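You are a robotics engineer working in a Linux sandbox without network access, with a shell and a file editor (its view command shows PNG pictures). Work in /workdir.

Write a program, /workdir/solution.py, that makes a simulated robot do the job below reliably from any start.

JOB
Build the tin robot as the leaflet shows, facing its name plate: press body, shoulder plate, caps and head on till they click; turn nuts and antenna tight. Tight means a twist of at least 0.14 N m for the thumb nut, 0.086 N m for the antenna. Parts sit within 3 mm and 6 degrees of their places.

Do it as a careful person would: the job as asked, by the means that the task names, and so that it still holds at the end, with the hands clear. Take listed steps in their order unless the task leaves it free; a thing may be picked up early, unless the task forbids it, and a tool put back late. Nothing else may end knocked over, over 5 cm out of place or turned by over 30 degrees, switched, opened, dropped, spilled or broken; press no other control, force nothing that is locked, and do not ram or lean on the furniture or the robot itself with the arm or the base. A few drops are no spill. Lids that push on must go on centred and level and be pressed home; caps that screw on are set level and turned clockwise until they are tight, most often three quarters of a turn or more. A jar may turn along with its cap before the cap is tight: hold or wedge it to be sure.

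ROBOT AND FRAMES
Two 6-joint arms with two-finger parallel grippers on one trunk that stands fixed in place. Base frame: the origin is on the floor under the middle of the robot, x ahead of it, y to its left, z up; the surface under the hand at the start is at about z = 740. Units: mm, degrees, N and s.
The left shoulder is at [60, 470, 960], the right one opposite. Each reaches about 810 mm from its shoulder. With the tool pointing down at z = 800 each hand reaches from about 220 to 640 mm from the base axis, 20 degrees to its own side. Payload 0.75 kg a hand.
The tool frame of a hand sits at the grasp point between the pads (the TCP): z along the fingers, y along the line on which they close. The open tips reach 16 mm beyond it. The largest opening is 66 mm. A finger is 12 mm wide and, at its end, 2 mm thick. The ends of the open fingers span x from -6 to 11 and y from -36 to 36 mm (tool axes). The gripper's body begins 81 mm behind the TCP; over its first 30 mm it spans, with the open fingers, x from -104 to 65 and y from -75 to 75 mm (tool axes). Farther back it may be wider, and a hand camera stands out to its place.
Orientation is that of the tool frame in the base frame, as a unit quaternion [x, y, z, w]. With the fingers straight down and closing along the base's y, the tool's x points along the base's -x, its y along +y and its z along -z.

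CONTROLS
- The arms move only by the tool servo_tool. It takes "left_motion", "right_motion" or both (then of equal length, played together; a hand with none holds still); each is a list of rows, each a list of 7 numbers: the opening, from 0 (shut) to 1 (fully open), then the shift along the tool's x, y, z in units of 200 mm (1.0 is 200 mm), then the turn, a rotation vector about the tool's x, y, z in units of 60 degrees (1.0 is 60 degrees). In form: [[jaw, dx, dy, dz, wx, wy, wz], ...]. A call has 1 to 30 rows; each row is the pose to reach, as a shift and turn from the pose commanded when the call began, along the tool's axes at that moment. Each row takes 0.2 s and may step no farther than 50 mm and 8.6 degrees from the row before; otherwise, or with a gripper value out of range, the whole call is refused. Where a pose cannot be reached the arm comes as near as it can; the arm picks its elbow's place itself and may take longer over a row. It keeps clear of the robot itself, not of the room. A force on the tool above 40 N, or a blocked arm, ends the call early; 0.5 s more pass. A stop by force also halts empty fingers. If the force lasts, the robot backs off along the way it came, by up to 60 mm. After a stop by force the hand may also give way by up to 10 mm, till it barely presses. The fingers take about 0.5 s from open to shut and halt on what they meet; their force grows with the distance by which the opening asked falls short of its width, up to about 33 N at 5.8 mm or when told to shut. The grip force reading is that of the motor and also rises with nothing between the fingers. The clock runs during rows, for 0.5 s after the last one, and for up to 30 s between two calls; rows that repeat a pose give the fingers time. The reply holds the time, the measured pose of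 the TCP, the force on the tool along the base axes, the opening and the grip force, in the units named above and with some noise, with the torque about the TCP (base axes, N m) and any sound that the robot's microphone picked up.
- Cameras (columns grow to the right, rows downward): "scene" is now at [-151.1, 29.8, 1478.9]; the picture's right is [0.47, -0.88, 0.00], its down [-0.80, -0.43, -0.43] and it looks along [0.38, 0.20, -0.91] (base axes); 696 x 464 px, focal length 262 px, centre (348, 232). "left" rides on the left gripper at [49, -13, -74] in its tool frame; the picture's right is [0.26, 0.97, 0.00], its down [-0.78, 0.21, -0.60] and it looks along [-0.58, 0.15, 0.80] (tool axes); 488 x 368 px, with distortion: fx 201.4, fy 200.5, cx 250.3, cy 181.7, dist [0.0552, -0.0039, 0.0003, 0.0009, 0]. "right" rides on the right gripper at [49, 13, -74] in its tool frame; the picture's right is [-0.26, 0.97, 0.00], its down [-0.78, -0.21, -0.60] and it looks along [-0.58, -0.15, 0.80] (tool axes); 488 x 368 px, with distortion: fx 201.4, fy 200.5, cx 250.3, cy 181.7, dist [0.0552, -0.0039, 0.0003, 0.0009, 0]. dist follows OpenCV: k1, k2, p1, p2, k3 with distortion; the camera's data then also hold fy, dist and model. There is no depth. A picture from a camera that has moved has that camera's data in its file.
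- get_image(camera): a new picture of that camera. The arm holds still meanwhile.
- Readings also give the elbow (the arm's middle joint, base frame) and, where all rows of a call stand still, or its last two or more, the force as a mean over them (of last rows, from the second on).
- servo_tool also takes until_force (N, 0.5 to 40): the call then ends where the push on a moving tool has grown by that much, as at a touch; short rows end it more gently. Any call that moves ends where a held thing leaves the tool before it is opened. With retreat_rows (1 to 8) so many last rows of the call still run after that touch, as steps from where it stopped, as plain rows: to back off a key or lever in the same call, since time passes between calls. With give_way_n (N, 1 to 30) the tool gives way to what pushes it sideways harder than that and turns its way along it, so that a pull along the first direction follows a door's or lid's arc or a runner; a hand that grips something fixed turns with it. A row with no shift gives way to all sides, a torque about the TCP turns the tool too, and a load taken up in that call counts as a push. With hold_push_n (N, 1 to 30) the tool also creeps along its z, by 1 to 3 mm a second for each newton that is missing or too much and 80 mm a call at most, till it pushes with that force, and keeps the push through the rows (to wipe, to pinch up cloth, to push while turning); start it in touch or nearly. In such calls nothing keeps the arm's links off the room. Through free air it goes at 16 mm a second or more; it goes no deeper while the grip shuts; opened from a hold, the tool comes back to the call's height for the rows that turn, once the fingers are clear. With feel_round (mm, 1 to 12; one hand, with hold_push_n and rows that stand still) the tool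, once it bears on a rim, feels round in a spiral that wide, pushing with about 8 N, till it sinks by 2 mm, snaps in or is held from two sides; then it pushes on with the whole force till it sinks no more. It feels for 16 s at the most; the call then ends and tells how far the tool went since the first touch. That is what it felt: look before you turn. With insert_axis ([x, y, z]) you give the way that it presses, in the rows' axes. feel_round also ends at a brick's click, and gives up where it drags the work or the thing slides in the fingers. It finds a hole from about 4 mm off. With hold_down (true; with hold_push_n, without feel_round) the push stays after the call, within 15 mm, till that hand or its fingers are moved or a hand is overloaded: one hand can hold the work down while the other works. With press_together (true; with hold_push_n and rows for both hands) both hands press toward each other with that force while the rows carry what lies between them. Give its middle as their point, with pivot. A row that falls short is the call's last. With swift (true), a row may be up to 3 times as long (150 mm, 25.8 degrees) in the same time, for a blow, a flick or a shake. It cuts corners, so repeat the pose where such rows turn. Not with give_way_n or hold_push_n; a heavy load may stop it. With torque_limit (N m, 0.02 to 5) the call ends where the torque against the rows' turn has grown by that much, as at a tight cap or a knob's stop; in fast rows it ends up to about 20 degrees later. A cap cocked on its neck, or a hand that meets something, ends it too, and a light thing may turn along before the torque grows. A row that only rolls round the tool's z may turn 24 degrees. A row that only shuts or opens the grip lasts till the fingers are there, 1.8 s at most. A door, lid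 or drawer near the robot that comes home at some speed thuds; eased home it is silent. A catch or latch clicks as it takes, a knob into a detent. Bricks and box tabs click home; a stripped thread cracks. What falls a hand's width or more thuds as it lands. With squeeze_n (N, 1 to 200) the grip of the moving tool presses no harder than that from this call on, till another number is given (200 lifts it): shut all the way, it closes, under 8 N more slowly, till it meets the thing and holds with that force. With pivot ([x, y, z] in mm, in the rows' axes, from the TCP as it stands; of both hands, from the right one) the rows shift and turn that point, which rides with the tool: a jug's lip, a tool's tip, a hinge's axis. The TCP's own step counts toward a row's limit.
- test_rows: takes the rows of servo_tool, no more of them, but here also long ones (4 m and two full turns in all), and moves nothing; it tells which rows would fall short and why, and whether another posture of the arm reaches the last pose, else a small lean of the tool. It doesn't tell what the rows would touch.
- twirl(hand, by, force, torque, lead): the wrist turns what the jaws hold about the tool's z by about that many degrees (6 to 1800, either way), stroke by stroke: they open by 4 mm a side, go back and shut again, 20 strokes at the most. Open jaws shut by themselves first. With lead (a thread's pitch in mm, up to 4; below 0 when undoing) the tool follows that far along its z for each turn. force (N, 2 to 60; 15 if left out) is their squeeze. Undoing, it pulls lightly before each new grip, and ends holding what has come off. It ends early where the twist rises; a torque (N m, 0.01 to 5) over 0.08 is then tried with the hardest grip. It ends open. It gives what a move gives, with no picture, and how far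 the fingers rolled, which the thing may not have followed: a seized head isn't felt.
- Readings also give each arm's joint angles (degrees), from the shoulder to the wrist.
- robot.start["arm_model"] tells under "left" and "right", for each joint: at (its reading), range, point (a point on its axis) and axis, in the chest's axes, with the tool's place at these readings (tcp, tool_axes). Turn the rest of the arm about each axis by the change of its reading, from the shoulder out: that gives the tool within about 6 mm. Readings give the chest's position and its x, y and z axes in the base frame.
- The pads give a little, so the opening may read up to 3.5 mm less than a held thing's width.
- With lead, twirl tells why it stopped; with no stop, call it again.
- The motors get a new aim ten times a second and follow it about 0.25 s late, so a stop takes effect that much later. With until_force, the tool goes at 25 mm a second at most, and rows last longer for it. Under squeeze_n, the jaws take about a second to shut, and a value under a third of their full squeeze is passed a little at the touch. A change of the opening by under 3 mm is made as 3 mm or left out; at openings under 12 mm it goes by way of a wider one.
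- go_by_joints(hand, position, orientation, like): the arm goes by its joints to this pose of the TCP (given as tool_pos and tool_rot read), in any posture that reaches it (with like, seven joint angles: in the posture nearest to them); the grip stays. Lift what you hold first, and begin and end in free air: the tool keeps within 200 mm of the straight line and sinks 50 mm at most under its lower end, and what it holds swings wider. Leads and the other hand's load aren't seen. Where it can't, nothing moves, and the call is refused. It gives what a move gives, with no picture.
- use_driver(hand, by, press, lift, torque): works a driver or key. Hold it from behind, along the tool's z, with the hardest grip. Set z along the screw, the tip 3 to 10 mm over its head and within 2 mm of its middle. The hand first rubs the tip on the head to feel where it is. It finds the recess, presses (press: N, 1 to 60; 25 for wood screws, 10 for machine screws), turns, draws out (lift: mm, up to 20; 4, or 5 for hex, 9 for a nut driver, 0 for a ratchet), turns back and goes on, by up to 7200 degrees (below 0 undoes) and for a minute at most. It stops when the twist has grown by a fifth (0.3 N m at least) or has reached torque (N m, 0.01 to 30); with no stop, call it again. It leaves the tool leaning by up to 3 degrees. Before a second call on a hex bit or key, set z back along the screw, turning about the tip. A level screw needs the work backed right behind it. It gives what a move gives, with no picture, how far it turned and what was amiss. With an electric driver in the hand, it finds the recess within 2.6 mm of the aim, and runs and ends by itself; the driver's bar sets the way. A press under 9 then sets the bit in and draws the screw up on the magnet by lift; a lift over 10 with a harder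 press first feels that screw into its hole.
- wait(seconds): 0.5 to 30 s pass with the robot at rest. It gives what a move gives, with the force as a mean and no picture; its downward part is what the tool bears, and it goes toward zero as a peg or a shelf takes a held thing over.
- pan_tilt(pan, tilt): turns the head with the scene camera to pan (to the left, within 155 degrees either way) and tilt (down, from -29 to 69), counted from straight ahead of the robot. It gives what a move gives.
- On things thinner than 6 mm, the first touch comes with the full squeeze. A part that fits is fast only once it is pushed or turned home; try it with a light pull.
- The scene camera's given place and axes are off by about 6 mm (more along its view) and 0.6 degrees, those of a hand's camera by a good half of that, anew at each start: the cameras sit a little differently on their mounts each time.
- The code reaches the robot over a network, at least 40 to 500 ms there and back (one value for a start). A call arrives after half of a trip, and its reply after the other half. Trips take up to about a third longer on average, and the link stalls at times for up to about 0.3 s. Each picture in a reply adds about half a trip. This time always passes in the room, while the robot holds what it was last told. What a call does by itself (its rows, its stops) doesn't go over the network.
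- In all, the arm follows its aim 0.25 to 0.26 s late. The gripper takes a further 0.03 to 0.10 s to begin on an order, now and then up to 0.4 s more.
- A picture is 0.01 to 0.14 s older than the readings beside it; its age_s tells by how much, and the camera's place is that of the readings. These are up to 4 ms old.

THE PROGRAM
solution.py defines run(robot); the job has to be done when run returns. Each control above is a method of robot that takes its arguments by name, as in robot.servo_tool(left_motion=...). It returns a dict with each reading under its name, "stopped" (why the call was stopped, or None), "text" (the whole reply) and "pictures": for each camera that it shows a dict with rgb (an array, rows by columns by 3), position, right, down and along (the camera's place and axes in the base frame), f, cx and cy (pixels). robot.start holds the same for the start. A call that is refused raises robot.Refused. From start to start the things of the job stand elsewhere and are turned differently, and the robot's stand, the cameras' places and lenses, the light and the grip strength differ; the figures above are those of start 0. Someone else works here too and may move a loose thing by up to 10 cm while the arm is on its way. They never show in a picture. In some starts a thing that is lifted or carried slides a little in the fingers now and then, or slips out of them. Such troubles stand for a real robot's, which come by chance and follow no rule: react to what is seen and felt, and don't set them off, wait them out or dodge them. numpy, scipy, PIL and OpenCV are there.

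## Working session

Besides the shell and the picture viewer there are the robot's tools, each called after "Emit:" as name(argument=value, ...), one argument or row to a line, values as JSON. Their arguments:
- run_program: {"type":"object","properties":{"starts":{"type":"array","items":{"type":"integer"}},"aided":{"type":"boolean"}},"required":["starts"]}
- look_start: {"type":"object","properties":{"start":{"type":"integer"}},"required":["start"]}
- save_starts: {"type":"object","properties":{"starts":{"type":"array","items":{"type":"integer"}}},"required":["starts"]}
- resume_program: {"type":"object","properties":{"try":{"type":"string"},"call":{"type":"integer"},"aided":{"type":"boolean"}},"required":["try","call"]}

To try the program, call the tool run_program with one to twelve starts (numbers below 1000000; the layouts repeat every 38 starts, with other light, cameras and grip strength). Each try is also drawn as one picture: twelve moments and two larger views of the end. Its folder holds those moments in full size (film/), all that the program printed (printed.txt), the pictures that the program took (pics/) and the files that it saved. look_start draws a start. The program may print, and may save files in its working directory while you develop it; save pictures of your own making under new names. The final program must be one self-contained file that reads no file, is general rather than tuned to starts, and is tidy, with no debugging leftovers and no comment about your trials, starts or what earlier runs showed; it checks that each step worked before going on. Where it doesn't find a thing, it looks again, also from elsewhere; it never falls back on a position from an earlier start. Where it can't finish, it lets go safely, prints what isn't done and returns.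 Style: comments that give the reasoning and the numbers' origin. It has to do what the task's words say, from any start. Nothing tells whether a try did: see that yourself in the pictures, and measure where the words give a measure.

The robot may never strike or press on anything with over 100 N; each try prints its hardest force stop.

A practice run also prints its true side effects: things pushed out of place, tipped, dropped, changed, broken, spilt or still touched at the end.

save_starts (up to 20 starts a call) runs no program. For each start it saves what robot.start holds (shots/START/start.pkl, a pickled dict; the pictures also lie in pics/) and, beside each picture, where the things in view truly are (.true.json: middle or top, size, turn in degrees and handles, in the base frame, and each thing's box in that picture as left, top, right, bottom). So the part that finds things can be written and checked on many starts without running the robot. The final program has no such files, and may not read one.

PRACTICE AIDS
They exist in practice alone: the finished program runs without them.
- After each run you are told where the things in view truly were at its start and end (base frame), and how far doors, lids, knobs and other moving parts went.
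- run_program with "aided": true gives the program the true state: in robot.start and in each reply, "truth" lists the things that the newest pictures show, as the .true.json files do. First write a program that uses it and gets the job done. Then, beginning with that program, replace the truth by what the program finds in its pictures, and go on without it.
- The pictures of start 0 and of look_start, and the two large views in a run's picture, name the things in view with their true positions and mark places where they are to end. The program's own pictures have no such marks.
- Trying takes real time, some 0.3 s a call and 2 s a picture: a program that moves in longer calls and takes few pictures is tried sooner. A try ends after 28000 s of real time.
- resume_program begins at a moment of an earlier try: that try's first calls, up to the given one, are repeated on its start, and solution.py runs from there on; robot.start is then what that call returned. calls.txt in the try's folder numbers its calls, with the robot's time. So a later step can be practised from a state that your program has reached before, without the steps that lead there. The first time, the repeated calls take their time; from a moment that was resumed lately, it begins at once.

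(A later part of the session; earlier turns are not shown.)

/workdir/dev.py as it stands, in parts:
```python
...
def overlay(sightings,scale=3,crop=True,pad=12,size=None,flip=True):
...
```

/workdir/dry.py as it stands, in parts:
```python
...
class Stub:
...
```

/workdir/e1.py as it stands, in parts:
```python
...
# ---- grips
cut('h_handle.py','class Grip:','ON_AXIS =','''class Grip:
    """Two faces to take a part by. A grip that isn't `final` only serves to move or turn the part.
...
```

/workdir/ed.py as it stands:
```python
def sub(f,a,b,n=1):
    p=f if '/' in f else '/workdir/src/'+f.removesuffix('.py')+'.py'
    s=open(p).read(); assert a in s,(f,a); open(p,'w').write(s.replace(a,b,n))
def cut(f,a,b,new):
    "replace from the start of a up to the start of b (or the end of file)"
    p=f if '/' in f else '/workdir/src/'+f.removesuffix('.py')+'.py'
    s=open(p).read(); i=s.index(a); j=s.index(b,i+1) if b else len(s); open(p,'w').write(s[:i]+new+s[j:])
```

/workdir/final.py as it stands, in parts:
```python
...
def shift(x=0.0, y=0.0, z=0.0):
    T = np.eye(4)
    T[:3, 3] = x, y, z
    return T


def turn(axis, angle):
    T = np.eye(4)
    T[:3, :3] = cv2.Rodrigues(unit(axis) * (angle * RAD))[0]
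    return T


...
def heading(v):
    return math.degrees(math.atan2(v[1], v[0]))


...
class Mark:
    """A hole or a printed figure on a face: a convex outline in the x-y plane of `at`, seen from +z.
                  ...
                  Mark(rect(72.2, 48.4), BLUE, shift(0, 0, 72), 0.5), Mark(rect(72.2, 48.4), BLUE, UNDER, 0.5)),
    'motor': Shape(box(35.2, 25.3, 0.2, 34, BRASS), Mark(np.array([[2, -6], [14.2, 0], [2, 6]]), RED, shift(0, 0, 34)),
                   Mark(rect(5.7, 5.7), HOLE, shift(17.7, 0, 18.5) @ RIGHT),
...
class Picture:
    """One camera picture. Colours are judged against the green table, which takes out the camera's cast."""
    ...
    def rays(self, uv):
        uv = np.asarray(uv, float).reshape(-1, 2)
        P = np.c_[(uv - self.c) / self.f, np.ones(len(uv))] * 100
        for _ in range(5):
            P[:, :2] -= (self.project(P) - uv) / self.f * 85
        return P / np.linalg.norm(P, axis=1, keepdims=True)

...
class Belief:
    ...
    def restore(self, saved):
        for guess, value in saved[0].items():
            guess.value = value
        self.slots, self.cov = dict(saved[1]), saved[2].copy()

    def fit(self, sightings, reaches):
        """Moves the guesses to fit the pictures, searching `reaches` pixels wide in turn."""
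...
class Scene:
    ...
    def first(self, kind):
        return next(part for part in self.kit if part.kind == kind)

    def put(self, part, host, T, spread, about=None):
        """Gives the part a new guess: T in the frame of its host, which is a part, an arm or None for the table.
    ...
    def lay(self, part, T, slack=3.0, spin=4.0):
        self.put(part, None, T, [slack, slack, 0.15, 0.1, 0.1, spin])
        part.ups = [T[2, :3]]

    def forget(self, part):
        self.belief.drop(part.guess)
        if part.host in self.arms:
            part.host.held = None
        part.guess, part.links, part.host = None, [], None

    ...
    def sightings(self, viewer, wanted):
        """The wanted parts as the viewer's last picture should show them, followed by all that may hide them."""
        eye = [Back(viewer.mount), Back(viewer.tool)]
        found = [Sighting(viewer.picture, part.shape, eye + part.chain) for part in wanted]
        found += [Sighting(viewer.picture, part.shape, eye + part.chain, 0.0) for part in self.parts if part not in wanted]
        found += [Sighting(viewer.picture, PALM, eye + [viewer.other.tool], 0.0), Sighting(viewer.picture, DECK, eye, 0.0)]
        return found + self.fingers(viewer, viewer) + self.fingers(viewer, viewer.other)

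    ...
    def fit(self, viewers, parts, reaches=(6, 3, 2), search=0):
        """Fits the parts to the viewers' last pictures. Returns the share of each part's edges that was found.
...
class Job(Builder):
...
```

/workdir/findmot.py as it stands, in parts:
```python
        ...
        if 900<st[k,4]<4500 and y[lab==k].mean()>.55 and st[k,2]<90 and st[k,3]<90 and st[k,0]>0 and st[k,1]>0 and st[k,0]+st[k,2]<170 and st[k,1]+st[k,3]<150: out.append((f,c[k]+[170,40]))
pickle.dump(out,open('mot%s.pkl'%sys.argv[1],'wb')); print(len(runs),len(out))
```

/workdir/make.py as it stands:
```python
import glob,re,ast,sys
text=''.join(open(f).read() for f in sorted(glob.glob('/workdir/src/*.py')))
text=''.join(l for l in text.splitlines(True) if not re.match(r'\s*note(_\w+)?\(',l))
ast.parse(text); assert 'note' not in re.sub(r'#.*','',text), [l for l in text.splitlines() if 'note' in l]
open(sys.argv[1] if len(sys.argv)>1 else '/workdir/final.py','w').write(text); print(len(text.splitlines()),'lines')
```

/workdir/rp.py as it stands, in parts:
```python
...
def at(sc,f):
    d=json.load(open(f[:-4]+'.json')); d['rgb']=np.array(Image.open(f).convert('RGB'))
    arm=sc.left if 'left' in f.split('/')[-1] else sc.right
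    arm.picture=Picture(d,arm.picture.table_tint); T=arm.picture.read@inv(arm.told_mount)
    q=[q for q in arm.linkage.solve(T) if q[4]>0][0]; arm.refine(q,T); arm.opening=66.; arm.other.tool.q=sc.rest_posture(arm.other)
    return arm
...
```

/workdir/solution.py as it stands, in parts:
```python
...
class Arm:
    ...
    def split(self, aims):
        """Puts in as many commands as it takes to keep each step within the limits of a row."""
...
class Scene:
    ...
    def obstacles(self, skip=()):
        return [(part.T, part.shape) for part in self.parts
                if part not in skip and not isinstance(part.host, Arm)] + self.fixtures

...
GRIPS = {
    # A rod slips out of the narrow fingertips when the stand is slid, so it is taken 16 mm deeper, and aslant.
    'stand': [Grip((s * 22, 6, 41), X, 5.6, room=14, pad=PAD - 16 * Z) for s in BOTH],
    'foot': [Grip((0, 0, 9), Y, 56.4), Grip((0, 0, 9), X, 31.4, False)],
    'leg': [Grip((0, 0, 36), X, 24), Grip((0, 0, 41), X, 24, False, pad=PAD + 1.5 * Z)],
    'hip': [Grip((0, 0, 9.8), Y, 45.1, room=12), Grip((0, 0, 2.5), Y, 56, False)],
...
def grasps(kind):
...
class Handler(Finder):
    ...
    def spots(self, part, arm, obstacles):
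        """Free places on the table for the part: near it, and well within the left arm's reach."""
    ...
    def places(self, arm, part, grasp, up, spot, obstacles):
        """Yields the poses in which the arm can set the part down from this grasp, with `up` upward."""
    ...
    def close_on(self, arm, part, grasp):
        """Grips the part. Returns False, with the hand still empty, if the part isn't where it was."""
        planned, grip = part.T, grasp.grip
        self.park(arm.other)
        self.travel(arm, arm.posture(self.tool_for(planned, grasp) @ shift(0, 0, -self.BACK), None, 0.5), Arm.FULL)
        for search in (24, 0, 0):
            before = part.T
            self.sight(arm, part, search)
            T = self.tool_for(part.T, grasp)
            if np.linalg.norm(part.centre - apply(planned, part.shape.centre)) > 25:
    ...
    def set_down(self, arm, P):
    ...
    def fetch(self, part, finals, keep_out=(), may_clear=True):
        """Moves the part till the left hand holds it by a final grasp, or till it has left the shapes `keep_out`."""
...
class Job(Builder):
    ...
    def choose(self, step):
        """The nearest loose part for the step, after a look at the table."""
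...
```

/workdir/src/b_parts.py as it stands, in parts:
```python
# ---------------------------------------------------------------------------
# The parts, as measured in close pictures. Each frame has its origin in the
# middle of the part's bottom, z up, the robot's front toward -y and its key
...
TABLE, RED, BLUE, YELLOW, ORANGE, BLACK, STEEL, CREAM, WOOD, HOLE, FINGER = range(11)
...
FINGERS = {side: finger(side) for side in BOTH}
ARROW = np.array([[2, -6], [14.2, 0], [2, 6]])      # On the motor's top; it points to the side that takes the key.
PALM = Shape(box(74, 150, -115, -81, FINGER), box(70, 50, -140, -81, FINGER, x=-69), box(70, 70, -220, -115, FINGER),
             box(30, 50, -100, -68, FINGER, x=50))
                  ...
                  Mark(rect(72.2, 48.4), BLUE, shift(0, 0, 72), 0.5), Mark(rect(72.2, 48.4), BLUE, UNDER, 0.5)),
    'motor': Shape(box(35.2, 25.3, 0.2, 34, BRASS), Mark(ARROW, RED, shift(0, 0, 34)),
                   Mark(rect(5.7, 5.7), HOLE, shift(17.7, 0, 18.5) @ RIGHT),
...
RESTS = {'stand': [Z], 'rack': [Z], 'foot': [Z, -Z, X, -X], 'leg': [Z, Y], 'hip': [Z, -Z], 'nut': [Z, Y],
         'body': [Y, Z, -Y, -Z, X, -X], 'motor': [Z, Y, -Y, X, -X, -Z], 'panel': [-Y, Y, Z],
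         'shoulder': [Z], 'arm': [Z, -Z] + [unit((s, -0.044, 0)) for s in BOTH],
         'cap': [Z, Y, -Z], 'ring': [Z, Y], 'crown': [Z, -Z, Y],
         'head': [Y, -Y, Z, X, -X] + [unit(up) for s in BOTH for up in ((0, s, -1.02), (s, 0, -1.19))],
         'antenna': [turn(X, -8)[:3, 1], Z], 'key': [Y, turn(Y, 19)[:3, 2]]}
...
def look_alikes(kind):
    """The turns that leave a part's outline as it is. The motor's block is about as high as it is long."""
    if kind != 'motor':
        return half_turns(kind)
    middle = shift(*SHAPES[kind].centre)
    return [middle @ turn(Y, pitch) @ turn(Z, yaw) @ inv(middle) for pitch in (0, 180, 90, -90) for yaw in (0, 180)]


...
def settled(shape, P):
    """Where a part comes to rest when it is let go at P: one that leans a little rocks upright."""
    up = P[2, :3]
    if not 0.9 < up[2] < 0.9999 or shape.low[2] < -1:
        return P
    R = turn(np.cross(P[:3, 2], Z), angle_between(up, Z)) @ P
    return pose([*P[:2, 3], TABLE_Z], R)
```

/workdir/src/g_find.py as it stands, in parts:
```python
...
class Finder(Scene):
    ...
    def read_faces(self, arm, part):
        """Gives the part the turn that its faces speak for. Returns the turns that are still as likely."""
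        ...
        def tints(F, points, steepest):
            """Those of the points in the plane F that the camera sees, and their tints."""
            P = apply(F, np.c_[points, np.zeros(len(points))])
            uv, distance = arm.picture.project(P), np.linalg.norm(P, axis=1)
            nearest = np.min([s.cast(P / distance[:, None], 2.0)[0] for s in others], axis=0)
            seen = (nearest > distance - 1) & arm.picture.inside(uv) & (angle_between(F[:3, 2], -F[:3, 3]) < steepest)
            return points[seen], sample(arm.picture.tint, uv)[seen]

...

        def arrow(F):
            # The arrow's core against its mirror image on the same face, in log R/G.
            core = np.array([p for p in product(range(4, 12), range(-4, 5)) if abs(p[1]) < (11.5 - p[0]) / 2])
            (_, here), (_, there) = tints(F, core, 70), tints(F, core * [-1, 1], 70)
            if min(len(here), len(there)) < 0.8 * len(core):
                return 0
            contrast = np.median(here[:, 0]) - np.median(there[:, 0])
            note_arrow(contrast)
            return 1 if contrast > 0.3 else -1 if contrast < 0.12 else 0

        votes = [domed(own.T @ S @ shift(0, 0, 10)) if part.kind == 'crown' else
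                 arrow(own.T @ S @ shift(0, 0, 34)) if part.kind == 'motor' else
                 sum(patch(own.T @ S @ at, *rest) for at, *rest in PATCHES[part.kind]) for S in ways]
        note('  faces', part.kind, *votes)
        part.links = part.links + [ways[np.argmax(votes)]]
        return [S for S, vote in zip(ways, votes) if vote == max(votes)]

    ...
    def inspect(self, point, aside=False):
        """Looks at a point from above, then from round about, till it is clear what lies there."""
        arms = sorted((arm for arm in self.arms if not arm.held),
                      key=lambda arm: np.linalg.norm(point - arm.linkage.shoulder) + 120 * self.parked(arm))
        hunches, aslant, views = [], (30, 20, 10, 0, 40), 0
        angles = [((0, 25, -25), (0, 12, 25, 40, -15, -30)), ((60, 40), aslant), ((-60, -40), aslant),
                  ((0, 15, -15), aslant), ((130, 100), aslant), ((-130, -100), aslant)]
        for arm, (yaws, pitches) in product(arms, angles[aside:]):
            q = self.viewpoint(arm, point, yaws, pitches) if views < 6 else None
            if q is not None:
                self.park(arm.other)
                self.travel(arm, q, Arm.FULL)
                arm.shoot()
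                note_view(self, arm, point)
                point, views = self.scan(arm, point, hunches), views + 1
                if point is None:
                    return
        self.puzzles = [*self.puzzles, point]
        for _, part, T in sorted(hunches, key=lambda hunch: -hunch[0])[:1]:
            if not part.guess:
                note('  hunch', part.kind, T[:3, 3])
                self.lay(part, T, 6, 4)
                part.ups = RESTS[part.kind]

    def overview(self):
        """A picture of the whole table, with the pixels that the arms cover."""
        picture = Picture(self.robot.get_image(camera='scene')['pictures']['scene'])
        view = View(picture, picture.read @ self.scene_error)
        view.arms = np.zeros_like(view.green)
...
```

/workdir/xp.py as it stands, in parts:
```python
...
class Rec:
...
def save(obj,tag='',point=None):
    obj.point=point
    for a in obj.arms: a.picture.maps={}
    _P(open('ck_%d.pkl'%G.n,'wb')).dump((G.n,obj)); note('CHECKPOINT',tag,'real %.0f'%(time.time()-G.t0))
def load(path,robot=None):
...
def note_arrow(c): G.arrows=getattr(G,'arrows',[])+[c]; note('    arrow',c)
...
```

```bash
cd /workdir && cat > arrtest.py <<'E'
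from rp import *
L=pickle.load(open('mot%s.pkl'%sys.argv[1],'rb')); out=[]
base=pickle.load(open('/workdir/shots/0/start.pkl','rb'))
Scene.place_camera=lambda s,a:None
sc=Job(Stub(base)); m=sc.first('motor'); t0=time.time(); start=sc.belief.save(); tt=Picture(base['pictures']['left'])
for f,c in L[::-1]:
    if time.time()-t0>55: print('cut at',f); break
    im=cv2.imread(f).astype(np.float32)+12; w=np.log(im[max(int(c[1])-35,0):int(c[1])+35,int(c[0])-35:int(c[0])+35])
    red=((w[...,2]-w[...,1])>.5).sum()
    if not 25<red<400: continue
    sc.forget(m); sc.belief.restore(start); sc.left.picture=tt
    try: arm=at(sc,f)
    except Exception as e: print(f,'at',e); continue
    C=arm.picture.read; ray=C[:3,:3]@arm.picture.rays(c)[0]; P=C[:3,3]+ray*(740+25-C[2,3])/ray[2]
    res=[]; h=heading(C[:3,0])
    for yaw in (15,105,60,150):
        sc.forget(m); sc.belief.restore(start)
        sc.put(m,None,shift(P[0],P[1],740)@turn(Z,h+yaw),[10,10,6,3,3,15])
        s=sc.fit([arm],[m],(14,8,4,2))[m]; res.append((s,m.T))
        if s>.62: break
    s,T=max(res,key=lambda r:r[0])
    if s<.5: continue
    sc.forget(m); sc.belief.restore(start); sc.put(m,None,T,[1]*6); m.ups=RESTS['motor']; G.arrows=[]
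    ties=sc.read_faces(arm,m); a=sorted(G.arrows)[::-1]
    print(f[5:],'%.2f'%s,len(ties),'up%.0f'%m.T[2,2],np.round(a,2),flush=True)
    im=overlay(sc.sightings(arm,[m]),3,True,8,150,False); cv2.putText(im,'%.2f %d'%(a[0] if a else -9,len(ties)),(2,12),0,.45,(255,255,255),1); out.append((a[0] if a else -9,im))
pickle.dump(out,open('arr%s.pkl'%sys.argv[1],'wb'))
E
time (OMP_NUM_THREADS=1 timeout 80 python arrtest.py 0 > a0.txt 2>&1 & OMP_NUM_THREADS=1 timeout 80 python arrtest.py 1 > a1.txt 2>&1; wait); cat a0.txt a1.txt | sort | cut -c1-130 | head -190
```

```text
080_start208/pics/542_left.png 0.76 1 up1 [ 0.75 -0.75]
080_start210/pics/517_left.png 0.71 1 up1 [ 0.79 -0.78]
080_start211/pics/484_left.png 0.62 1 up1 [ 0.94 -0.96]
080_start212/pics/541_left.png 0.81 1 up1 [ 0.67 -0.7 ]
080_start213/pics/479_left.png 0.80 1 up1 [ 0.92 -0.91]
080_start213/pics/490_left.png 0.81 1 up1 [ 0.82 -0.82]
080_start214/pics/538_left.png 0.72 1 up1 [ 0.95 -0.95]
081_start215/pics/541_left.png 0.64 1 up1 [ 0.69 -0.68]
081_start215/pics/552_left.png 0.63 1 up1 [ 0.84 -0.84]
081_start216/pics/569_left.png 0.63 1 up1 [ 0.94 -0.94]
081_start217/pics/467_left.png 0.78 1 up1 [ 0.9  -0.89]
081_start218/pics/501_left.png 0.72 1 up1 [ 0.92 -0.93]
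081_start219/pics/482_left.png 0.74 1 up1 [ 0.9 -0.9]
081_start219/pics/500_left.png 0.77 1 up1 [ 0.86 -0.86]
081_start220/pics/501_left.png 0.76 1 up1 [ 0.94 -0.94]
082_start221/pics/791_left.png 0.77 1 up1 [ 0.89 -0.9 ]
082_start221/pics/841_left.png 0.54 7 up1 [ 0.24 -0.24]
082_start221/pics/882_left.png 0.80 1 up1 [ 0.94 -0.94]
082_start222/pics/518_left.png 0.74 1 up1 [ 0.91 -0.9 ]
082_start223/pics/485_left.png 0.63 1 up1 [ 0.97 -0.98]
082_start224/pics/465_left.png 0.63 1 up1 [ 0.9  -0.89]
082_start225/pics/516_left.png 0.80 1 up1 [ 0.67 -0.6 ]
082_start225/pics/529_left.png 0.81 1 up1 [ 0.41 -0.34]
082_start226/pics/504_left.png 0.77 1 up1 [ 0.89 -0.9 ]
082_start227/pics/502_left.png 0.73 1 up1 [ 0.89 -0.89]
082_start228/pics/475_left.png 0.81 1 up1 [ 0.94 -0.94]
082_start228/pics/540_left.png 0.63 1 up1 [ 0.94 -0.95]
089_start229/pics/535_left.png 0.75 1 up1 [ 0.94 -0.94]
089_start230/pics/532_left.png 0.80 6 up1 [ 0.17  0.13 -0.12 -0.15]
089_start230/pics/544_left.png 0.82 1 up1 [ 0.88 -0.88]
089_start231/pics/507_left.png 0.80 1 up1 [ 0.92 -0.92]
089_start232/pics/515_left.png 0.75 1 up1 [ 0.73 -0.73]
089_start232/pics/519_left.png 0.76 6 up-1 [ 0.04 -0.04]
089_start233/pics/625_left.png 0.74 1 up1 [ 0.89 -0.89]
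089_start234/pics/534_left.png 0.79 1 up1 [ 0.5  -0.44]
089_start235/pics/510_left.png 0.77 1 up1 [ 0.88 -0.87]
089_start236/pics/436_left.png 0.51 8 up1 []
089_start236/pics/564_left.png 0.72 1 up1 [ 0.98 -0.96]
089_start237/pics/535_left.png 0.76 1 up1 [ 0.83 -0.85]
089_start238/pics/545_left.png 0.79 1 up1 [ 0.81 -0.81]
089_start239/pics/653_left.png 0.77 1 up1 [ 0.92 -0.92]
089_start240/pics/526_left.png 0.64 7 up1 [ 0.25 -0.3 ]
091_start3803/pics/523_left.png 0.81 1 up1 [ 0.9  -0.89]
091_start3808/pics/426_left.png 0.52 8 up1 []
091_start3808/pics/556_left.png 0.79 1 up1 [ 0.91 -0.91]
092_start241/pics/493_left.png 0.78 1 up1 [ 0.69  0.01 -0.01 -0.71]
092_start241/pics/529_left.png 0.74 1 up1 [ 0.78 -0.8 ]
092_start242/pics/570_left.png 0.61 1 up1 [ 0.41 -0.44]
092_start242/pics/582_left.png 0.73 6 up-1 [ 0.08 -0.08]
092_start243/pics/589_left.png 0.79 1 up1 [ 0.87 -0.88]
092_start244/pics/606_left.png 0.71 6 up-1 [ 0.01 -0.01]
092_start244/pics/617_left.png 0.79 1 up1 [ 0.8  -0.81]
092_start245/pics/611_left.png 0.76 1 up1 [ 0.7  -0.69]
092_start246/pics/535_left.png 0.77 1 up1 [ 0.8  -0.78]
092_start247/pics/506_left.png 0.81 1 up1 [ 0.87 -0.86]
092_start248/pics/508_left.png 0.72 1 up1 [ 0.91 -0.87]
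092_start249/pics/496_left.png 0.64 1 up1 [ 1.03 -1.03]
092_start250/pics/535_left.png 0.77 1 up1 [ 0.44 -0.48]
092_start251/pics/472_left.png 0.75 1 up1 [ 0.76 -0.76]
092_start251/pics/476_left.png 0.82 1 up1 [ 0.33 -0.26]
092_start274/pics/528_left.png 0.62 1 up1 [ 0.99 -0.98]
093_start252/pics/553_left.png 0.78 1 up1 [ 0.92 -0.92]
093_start253/pics/548_left.png 0.79 1 up1 [ 0.75 -0.76]
093_start253/pics/552_left.png 0.75 1 up1 [ 0.9  -0.91]
093_start253/pics/554_left.png 0.70 1 up1 [ 1.01 -1.01]
093_start253/pics/560_left.png 0.73 1 up1 [ 0.87 -0.87]
093_start254/pics/585_left.png 0.72 1 up1 [ 0.95 -0.94]
093_start255/pics/470_left.png 0.72 1 up1 [ 0.87 -0.88]
093_start256/pics/583_left.png 0.71 1 up1 [ 0.8  -0.82]
093_start256/pics/600_left.png 0.67 7 up1 [ 0.17 -0.15]
093_start256/pics/602_left.png 0.68 1 up1 [ 0.56 -0.58]
093_start256/pics/653_left.png 0.55 6 up-1 [ 0. -0.]
093_start256/pics/667_left.png 0.73 1 up1 [ 0.53 -0.53]
093_start257/pics/526_left.png 0.81 1 up1 [ 0.86 -0.86]
093_start258/pics/529_left.png 0.63 1 up1 [ 0.81 -0.84]
093_start259/pics/541_left.png 0.63 1 up1 [ 0.95 -0.94]
093_start260/pics/478_left.png 0.63 1 up1 [ 0.85 -0.84]
093_start261/pics/504_left.png 0.73 1 up1 [ 0.95 -0.96]
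093_start262/pics/492_left.png 0.63 1 up1 [ 0.93 -0.93]
093_start312/pics/561_left.png 0.74 1 up1 [ 0.95 -0.93]
real	0m6.152s
user	0m11.161s
sys	0m0.294s
```

```bash
cd /workdir && python - <<'E'
import pickle,cv2,numpy as np
L=sorted(pickle.load(open('arr0.pkl','rb'))+pickle.load(open('arr1.pkl','rb')),key=lambda t:t[0])[:24]
ims=[cv2.resize(i,(240,240)) for _,i in L]
cv2.imwrite('m2.png',np.vstack([np.hstack(ims[k:k+8]) for k in range(0,24,8)]))
E
sed -n 73,92p src/c_vision.py
```

```text
def colour_likeness(colour, red, blue, light):
    """red and blue are the logarithms of R/G and B/G, light that of the brightness; the table has 0, 0, 0."""
    if colour == RED:
        return ramp(red, 0.3, 0.7) * ramp(blue, -0.3, -0.05)
    if colour == BLUE:
        return ramp(blue - red, 0.15, 0.5) * ramp(blue, 0.1, 0.3)
    if colour == YELLOW:
        return ramp(red - blue, 0.2, 0.6) * ramp(blue, 0.05, -0.2)
    if colour == ORANGE:
        return ramp(red, 0.35, 0.6) * ramp(blue, 0.0, -0.25)
    if colour in (BLACK, FINGER):
        return ramp(light, -0.25, -0.7) * ramp(red + blue, 0.05, 0.2) * ramp(np.abs(red - blue), 0.4, 0.2)
    if colour == HOLE:
        return ramp(light, -0.1, -0.9)
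    if colour == STEEL:
        return ramp(red + blue, 0.08, 0.25) * ramp(np.abs(red - blue), 0.3, 0.15) * ramp(light, -1.0, -0.6)
    if colour == CREAM:
        return ramp(red, 0.08, 0.18) * ramp(red, 0.42, 0.32) * ramp(red - blue, 0.08, 0.16) * ramp(light, -0.6, -0.3)
    if colour == WOOD:
        return ramp(red, 0.2, 0.33) * ramp(red, 0.75, 0.6) * ramp(blue, 0.12, 0.02) * ramp(blue, -0.5, -0.35)
```

View /workdir/m2.png

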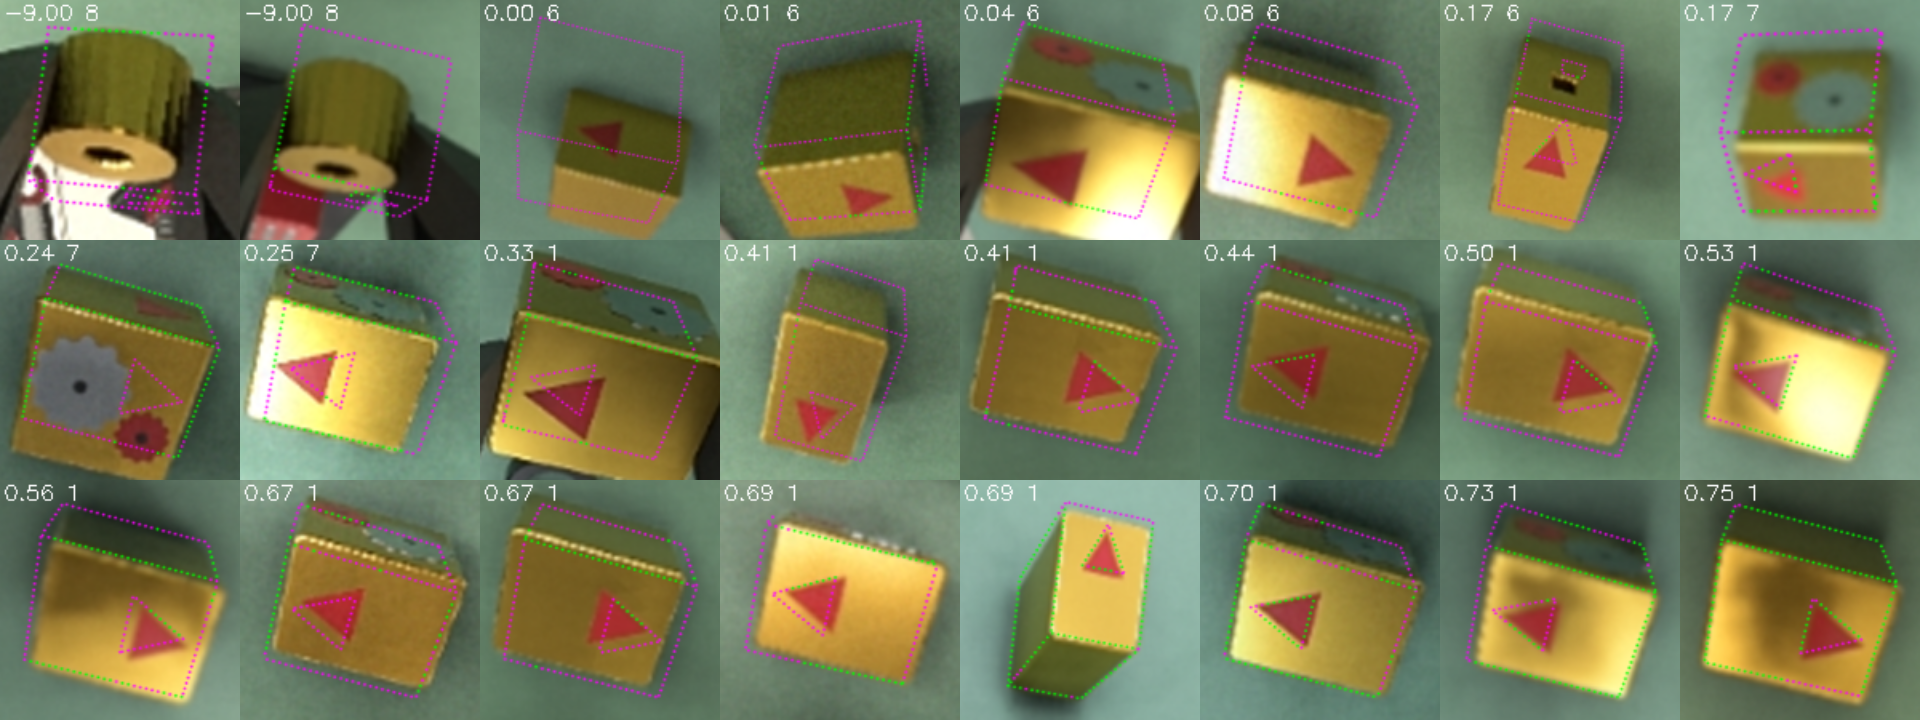

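```bash
cd /workdir && python - <<'E'
from ed import *
cut('g_find',"        def arrow(F):","        votes = [domed",'''        def arrow(F):
            # The arrow is 0.5 to 1 redder in log R/G than the brass, and covers some 70 square mm of one half of the face.
            face = np.array(list(product(np.arange(-15.5, 16), np.arange(-10.5, 11))))
            points, tint = tints(F, face, 70)
            if len(points) < 0.8 * len(face):
                return 0
            area = np.sign(points[tint[:, 0] > np.median(tint[:, 0]) + 0.3, 0]).sum()
            note_arrow(area)
            return 1 if area > 25 else -1 if area < 8 else 0

''')
sub('b_parts',"ARROW = np.array([[2, -6], [14.2, 0], [2, 6]])      # On the motor's top; it points to the side that takes the key.\n","")
sub('b_parts',"Mark(ARROW, RED, shift(0, 0, 34))","Mark(np.array([[2, -6], [14.2, 0], [2, 6]]), RED, shift(0, 0, 34))")
sub('h_handle','''        part.ups = RESTS[part.kind]
        # On a part that lies flat''','''        part.ups = RESTS[part.kind]
        # From afar the arrow of a motor that has fallen over is a few dark pixels; only this close is it plain.
        if part.kind == 'motor' and not part.built and not np.allclose(self.read_faces(arm, part)[0], np.eye(4)):
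            self.lay(part, settled(part.shape, part.T), 2, 3)
            return False
        # On a part that lies flat''')
E
(OMP_NUM_THREADS=1 timeout 80 python arrtest.py 0 > a0.txt 2>&1 & OMP_NUM_THREADS=1 timeout 80 python arrtest.py 1 > a1.txt 2>&1; wait); cat a0.txt a1.txt | sort | cut -c1-130 | awk '{printf "%s | ", $0} NR%2==0{print ""}' | sed 's/_left.png//g; s/pics\///g'; grep -n "close_on\|take_hold" src/*.py
```

```text
080_start208/542 0.76 1 up1 [ 72. -75.] | 080_start210/517 0.71 1 up1 [ 74. -75.] | 
080_start211/484 0.62 1 up1 [ 84. -81.] | 080_start212/541 0.81 1 up1 [ 85. -82.] | 
080_start213/479 0.80 1 up1 [ 80. -78.] | 080_start213/490 0.81 1 up1 [ 75. -76.] | 
080_start214/538 0.72 1 up1 [ 82. -82.] | 081_start215/541 0.64 1 up1 [ 64. -64.] | 
081_start215/552 0.63 1 up1 [ 74. -73.] | 081_start216/569 0.63 1 up1 [ 79. -79.] | 
081_start217/467 0.78 1 up1 [ 80. -79.] | 081_start218/501 0.72 1 up1 [ 81. -80.] | 
081_start219/482 0.74 1 up1 [ 82. -82.] | 081_start219/500 0.77 1 up1 [ 82. -84.] | 
081_start220/501 0.76 1 up1 [ 83. -84.] | 082_start221/791 0.77 1 up1 [ 90. -92.] | 
082_start221/841 0.54 1 up1 [ 62. -61.] | 082_start221/882 0.80 1 up1 [ 93. -93.] | 
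082_start222/518 0.74 1 up1 [ 82. -80.] | 082_start223/485 0.63 1 up1 [ 82. -84.] | 
082_start224/465 0.63 1 up1 [ 76. -80.] | 082_start225/516 0.80 1 up1 [ 58. -56.] | 
082_start225/529 0.81 1 up1 [ 36. -32.] | 082_start226/504 0.77 1 up1 [ 73. -74.] | 
082_start227/502 0.73 1 up1 [ 85. -89.] | 082_start228/475 0.81 1 up1 [ 80. -88.] | 
082_start228/540 0.63 1 up1 [ 83. -82.] | 089_start229/535 0.75 1 up1 [ 81. -79.] | 
089_start230/532 0.80 6 up1 [ 13.  10. -10. -11.] | 089_start230/544 0.82 1 up1 [ 75. -77.] | 
089_start231/507 0.80 1 up1 [ 79. -77.] | 089_start232/515 0.75 1 up1 [ 70. -70.] | 
089_start232/519 0.76 1 up1 [ 61. -57.] | 089_start233/625 0.74 1 up1 [ 79. -75.] | 
089_start234/534 0.79 1 up1 [ 70. -72.] | 089_start235/510 0.77 1 up1 [ 87. -85.] | 
089_start236/436 0.51 8 up1 [] | 089_start236/564 0.72 1 up1 [ 80. -81.] | 
089_start237/535 0.76 1 up1 [ 76. -82.] | 089_start238/545 0.79 1 up1 [ 77. -81.] | 
089_start239/653 0.77 1 up1 [ 75. -80.] | 089_start240/526 0.64 1 up1 [ 55. -55.] | 
091_start3803/523 0.81 1 up1 [ 78. -78.] | 091_start3808/426 0.52 8 up1 [] | 
091_start3808/556 0.79 1 up1 [ 76. -74.] | 092_start241/493 0.78 1 up1 [ 64.   0.   0. -63.] | 
092_start241/529 0.74 1 up1 [ 75. -69.] | 092_start242/570 0.61 1 up1 [ 75. -77.] | 
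092_start242/582 0.73 1 up1 [ 42. -39.] | 092_start243/589 0.79 1 up1 [ 81. -80.] | 
092_start244/606 0.71 1 up1 [ 66. -65.] | 092_start244/617 0.79 1 up1 [ 74. -73.] | 
092_start245/611 0.76 1 up1 [ 64. -67.] | 092_start246/535 0.77 1 up1 [ 73. -70.] | 
092_start247/506 0.81 1 up1 [ 82. -81.] | 092_start248/508 0.72 1 up1 [ 78. -77.] | 
092_start249/496 0.64 1 up1 [ 82. -80.] | 092_start250/535 0.77 1 up1 [ 75. -66.] | 
092_start251/472 0.75 1 up1 [ 73. -70.] | 092_start251/476 0.82 1 up1 [ 96. -95.] | 
092_start274/528 0.62 1 up1 [ 86. -85.] | 093_start252/553 0.78 1 up1 [ 87. -85.] | 
093_start253/548 0.79 1 up1 [ 66. -65.] | 093_start253/552 0.75 1 up1 [ 111. -118.] | 
093_start253/554 0.70 1 up1 [ 117. -118.] | 093_start253/560 0.73 1 up1 [ 73. -76.] | 
093_start254/585 0.72 1 up1 [ 78. -80.] | 093_start255/470 0.72 1 up1 [ 79. -78.] | 
093_start256/583 0.71 1 up1 [ 70. -69.] | 093_start256/600 0.67 1 up1 [ 81. -82.] | 
093_start256/602 0.68 1 up1 [ 62. -58.] | 093_start256/653 0.55 6 up-1 [0. 0.] | 
093_start256/667 0.73 1 up1 [ 61. -64.] | 093_start257/526 0.81 1 up1 [ 75. -77.] | 
093_start258/529 0.63 1 up1 [ 74. -78.] | 093_start259/541 0.63 1 up1 [ 84. -84.] | 
093_start260/478 0.63 1 up1 [ 68. -65.] | 093_start261/504 0.73 1 up1 [ 80. -83.] | 
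093_start262/492 0.63 1 up1 [ 80. -76.] | 093_start312/561 0.74 1 up1 [ 82. -82.] | 
src/h_handle.py:262:    def close_on(self, arm, part, grasp):
src/h_handle.py:311:        if not self.close_on(arm, part, grasp):
src/i_build.py:140:                if self.close_on(arm, stand, grasp):
src/i_build.py:496:    def take_hold(self, step):
src/i_build.py:503:        self.take_hold(step)
src/i_build.py:655:            self.take_hold(step)
src/j_job.py:61:            self.take_hold(step)
```

```bash
cd /workdir && python - <<'E'
from ed import *
sub('h_handle','''            self.lay(part, settled(part.shape, part.T), 2, 3)
            return False
        # On a part''','''            return False
        # On a part''')
sub('h_handle','''"""Grips the part. Returns False, with the hand still empty, if the part isn't where it was."""''','''"""Grips the part. Returns False, with the hand still empty, if the part doesn't lie as was thought."""''')
E
diff -r src_bak19 src; cat > mottest.py <<'E'
import sys; sys.path.insert(0,'/workdir')
from xp import *
def run(robot):
    sc=Job(Rec(robot)); n=int(os.getcwd().split('start')[-1]); old=Job.carry_out; once=[]
    class Done(BaseException): pass
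    def hook(s,step):
        if step.kind=='motor' and not once:
            once.append(1); p=s.choose(step); S=look_alikes('motor')
            if n%2:
                s.lay(p,p.T@S[1]); print('HOOK z flip')
            else:
                # physically lay it on its side, then believe it the wrong way round
                s.fetch(p,[g for g in grasps('motor') if g.grip is GRIPS['motor'][2] and 45<=abs(g.tilt)<=55]); a=s.left
                P=next(P for spot in s.spots(p,a,s.obstacles()) for up in (Y,-Y) for P in s.places(a,p,a.grasp,up,spot,s.obstacles()))
                s.set_down(a,P); s.lay(p,p.T@S[1]); print('HOOK on its side, z flip',p.T[2,:3].round(1))
        if step.kind=='panel': raise Done
        return old(s,step)
    Job.carry_out=hook
    try: sc.run()
    except Done: print('key done')
    robot.get_image(camera='left'); robot.get_image(camera='scene')
E
cp mottest.py solution.py
```

```text
diff -r src_bak19/b_parts.py src/b_parts.py
126a127,134
> def look_alikes(kind):
>     """The turns that leave a part's outline as it is. The motor's block is about as high as it is long."""
>     if kind != 'motor':
>         return half_turns(kind)
>     middle = shift(*SHAPES[kind].centre)
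>     return [middle @ turn(Y, pitch) @ turn(Z, yaw) @ inv(middle) for pitch in (0, 180, 90, -90) for yaw in (0, 180)]
> 
> 
diff -r src_bak19/g_find.py src/g_find.py
296,297c296,297
<         """Gives the part the half turn that its faces speak for. Returns the turns that are still as likely."""
<         ways = [S for S in half_turns(part.kind) if np.max(np.dot(part.ups, (part.T @ S)[2, :3])) > 0.9]
---
>         """Gives the part the turn that its faces speak for. Returns the turns that are still as likely."""
>         ways = [S for S in look_alikes(part.kind) if np.max(np.dot(part.ups, (part.T @ S)[2, :3])) > 0.9]
327a328,337
>         def arrow(F):
>             # The arrow is 0.5 to 1 redder in log R/G than the brass, and covers some 70 square mm of one half of the face.
>             face = np.array(list(product(np.arange(-15.5, 16), np.arange(-10.5, 11))))
>             points, tint = tints(F, face, 70)
>             if len(points) < 0.8 * len(face):
>                 return 0
>             area = np.sign(points[tint[:, 0] > np.median(tint[:, 0]) + 0.3, 0]).sum()
>             note_arrow(area)
>             return 1 if area > 25 else -1 if area < 8 else 0
> 
328a339
>                  arrow(own.T @ S @ shift(0, 0, 34)) if part.kind == 'motor' else
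diff -r src_bak19/h_handle.py src/h_handle.py
263c263
<         """Grips the part. Returns False, with the hand still empty, if the part isn't where it was."""
---
>         """Grips the part. Returns False, with the hand still empty, if the part doesn't lie as was thought."""
280a281,283
>         # From afar the arrow of a motor that has fallen over is a few dark pixels; only this close is it plain.
>         if part.kind == 'motor' and not part.built and not np.allclose(self.read_faces(arm, part)[0], np.eye(4)):
>             return False
```

Emit:
run_program(
  starts=[7001,7002],
  aided=true,
)

```text
start 7001: the program ran to its end; ended at 912 s after 537 calls; force stops 0; side effects: none; picture: runs/094_start7001/film.png
truly, at the start (base frame, mm): robot stand middle [424.0, 59.0, 790.0], turned -26.0 degrees; robot foot middle [448.0, -127.0, 748.0], turned -110.0 degrees; robot leg middle [475.0, 169.0, 763.0], turned 157.0 degrees; robot foot middle [273.0, 198.0, 748.0], turned -159.0 degrees; robot leg middle [420.0, 204.0, 763.0], turned -11.0 degrees; hip plate middle [386.0, 477.0, 745.0], turned 142.0 degrees; spring motor middle [617.0, 343.0, 757.0], turned 35.0 degrees; chest panel middle [548.0, 307.0, 761.0], turned -88.0 degrees; winding key middle [550.0, 233.0, 763.0], turned -88.0 degrees; robot arm middle [431.0, -278.0, 748.0], turned 126.0 degrees; robot arm middle [281.0, -265.0, 748.0], turned -134.0 degrees; neck ring middle [295.0, -419.0, 745.0], turned -125.0 degrees; crown disc middle [514.0, -333.0, 745.0], turned 144.0 degrees; thumb nut middle [597.0, -129.0, 747.0], turned 155.0 degrees; thumb nut middle [482.0, 429.0, 747.0], turned 103.0 degrees; robot body middle [436.0, 315.0, 768.0], turned 24.0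 degrees
truly, at the end (base frame, mm): robot stand middle [358.0, 242.0, 790.0], turned -49.0 degrees; robot foot middle [368.0, 222.0, 764.0], turned -49.0 degrees; robot leg middle [377.0, 229.0, 795.0], turned 78.0 degrees; robot foot middle [339.0, 255.0, 764.0], turned -49.0 degrees; robot leg middle [348.0, 263.0, 795.0], turned -57.0 degrees; hip plate middle [362.0, 246.0, 823.0], turned 131.0 degrees; spring motor middle [365.0, 249.0, 869.0], turned -50.0 degrees; chest panel middle [547.0, 307.0, 761.0], turned -89.0 degrees; winding key middle [389.0, 222.0, 869.0], turned -50.0 degrees; robot arm middle [431.0, -278.0, 748.0], turned 126.0 degrees; robot arm middle [281.0, -265.0, 748.0], turned -134.0 degrees; neck ring middle [295.0, -419.0, 745.0], turned -125.0 degrees; crown disc middle [514.0, -333.0, 745.0], turned 144.0 degrees; robot body middle [362.0, 246.0, 859.0], turned -50.0 degrees; shoulder plate middle [317.0, -138.0, 758.0], turned -122.0 degrees; shoulder cap middle [471.0, -184.0, 747.0], turned 8.0 degrees
Trouble: the foot is not where it was.
HOOK z flip
key done

start 7002: the program ran to its end; ended at 1290 s after 605 calls; force stops 0; side effects: none; picture: runs/094_start7002/film.png
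truly, at the start (base frame, mm): robot stand middle [459.0, -52.0, 790.0], turned -91.0 degrees; robot foot middle [268.0, -74.0, 748.0], turned -170.0 degrees; robot leg middle [341.0, -223.0, 763.0], turned -147.0 degrees; robot foot middle [341.0, -29.0, 748.0], turned -137.0 degrees; robot leg middle [278.0, 341.0, 763.0], turned -67.0 degrees; hip plate middle [372.0, 140.0, 745.0], turned 125.0 degrees; spring motor middle [326.0, 414.0, 757.0], turned -7.0 degrees; chest panel middle [575.0, 269.0, 761.0], turned -97.0 degrees; winding key middle [565.0, 196.0, 763.0], turned -97.0 degrees; robot arm middle [567.0, -251.0, 748.0], turned -105.0 degrees; robot arm middle [425.0, -550.0, 748.0], turned -52.0 degrees; neck ring middle [498.0, 112.0, 745.0], turned -174.0 degrees; crown disc middle [571.0, -170.0, 745.0], turned -11.0 degrees; thumb nut middle [639.0, 374.0, 747.0], turned -89.0 degrees; thumb nut middle [342.0, 272.0, 747.0], turned 68.0 degrees; robot body middle [444.0, 276.0, 768.0], turned -140.0 degrees
truly, at the end (base frame, mm): robot stand middle [367.0, 216.0, 790.0], turned -59.0 degrees; robot foot middle [373.0, 194.0, 764.0], turned -59.0 degrees; robot leg middle [383.0, 200.0, 795.0], turned -172.0 degrees; robot foot middle [350.0, 231.0, 764.0], turned -58.0 degrees; robot leg middle [360.0, 238.0, 795.0], turned -111.0 degrees; hip plate middle [372.0, 219.0, 823.0], turned 121.0 degrees; spring motor middle [375.0, 222.0, 869.0], turned -59.0 degrees; chest panel middle [574.0, 269.0, 761.0], turned -98.0 degrees; winding key middle [395.0, 190.0, 869.0], turned -58.0 degrees; robot arm middle [567.0, -251.0, 748.0], turned -105.0 degrees; robot arm middle [425.0, -550.0, 748.0], turned -52.0 degrees; neck ring middle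 [558.0, 467.0, 745.0], turned -150.0 degrees; crown disc middle [571.0, -170.0, 745.0], turned -11.0 degrees; robot body middle [372.0, 219.0, 859.0], turned -59.0 degrees; shoulder plate middle [439.0, -406.0, 758.0], turned -175.0 degrees; shoulder cap middle [354.0, -271.0, 747.0], turned -33.0 degrees
HOOK on its side, z flip [ 0. -1.  0.]
key done
```

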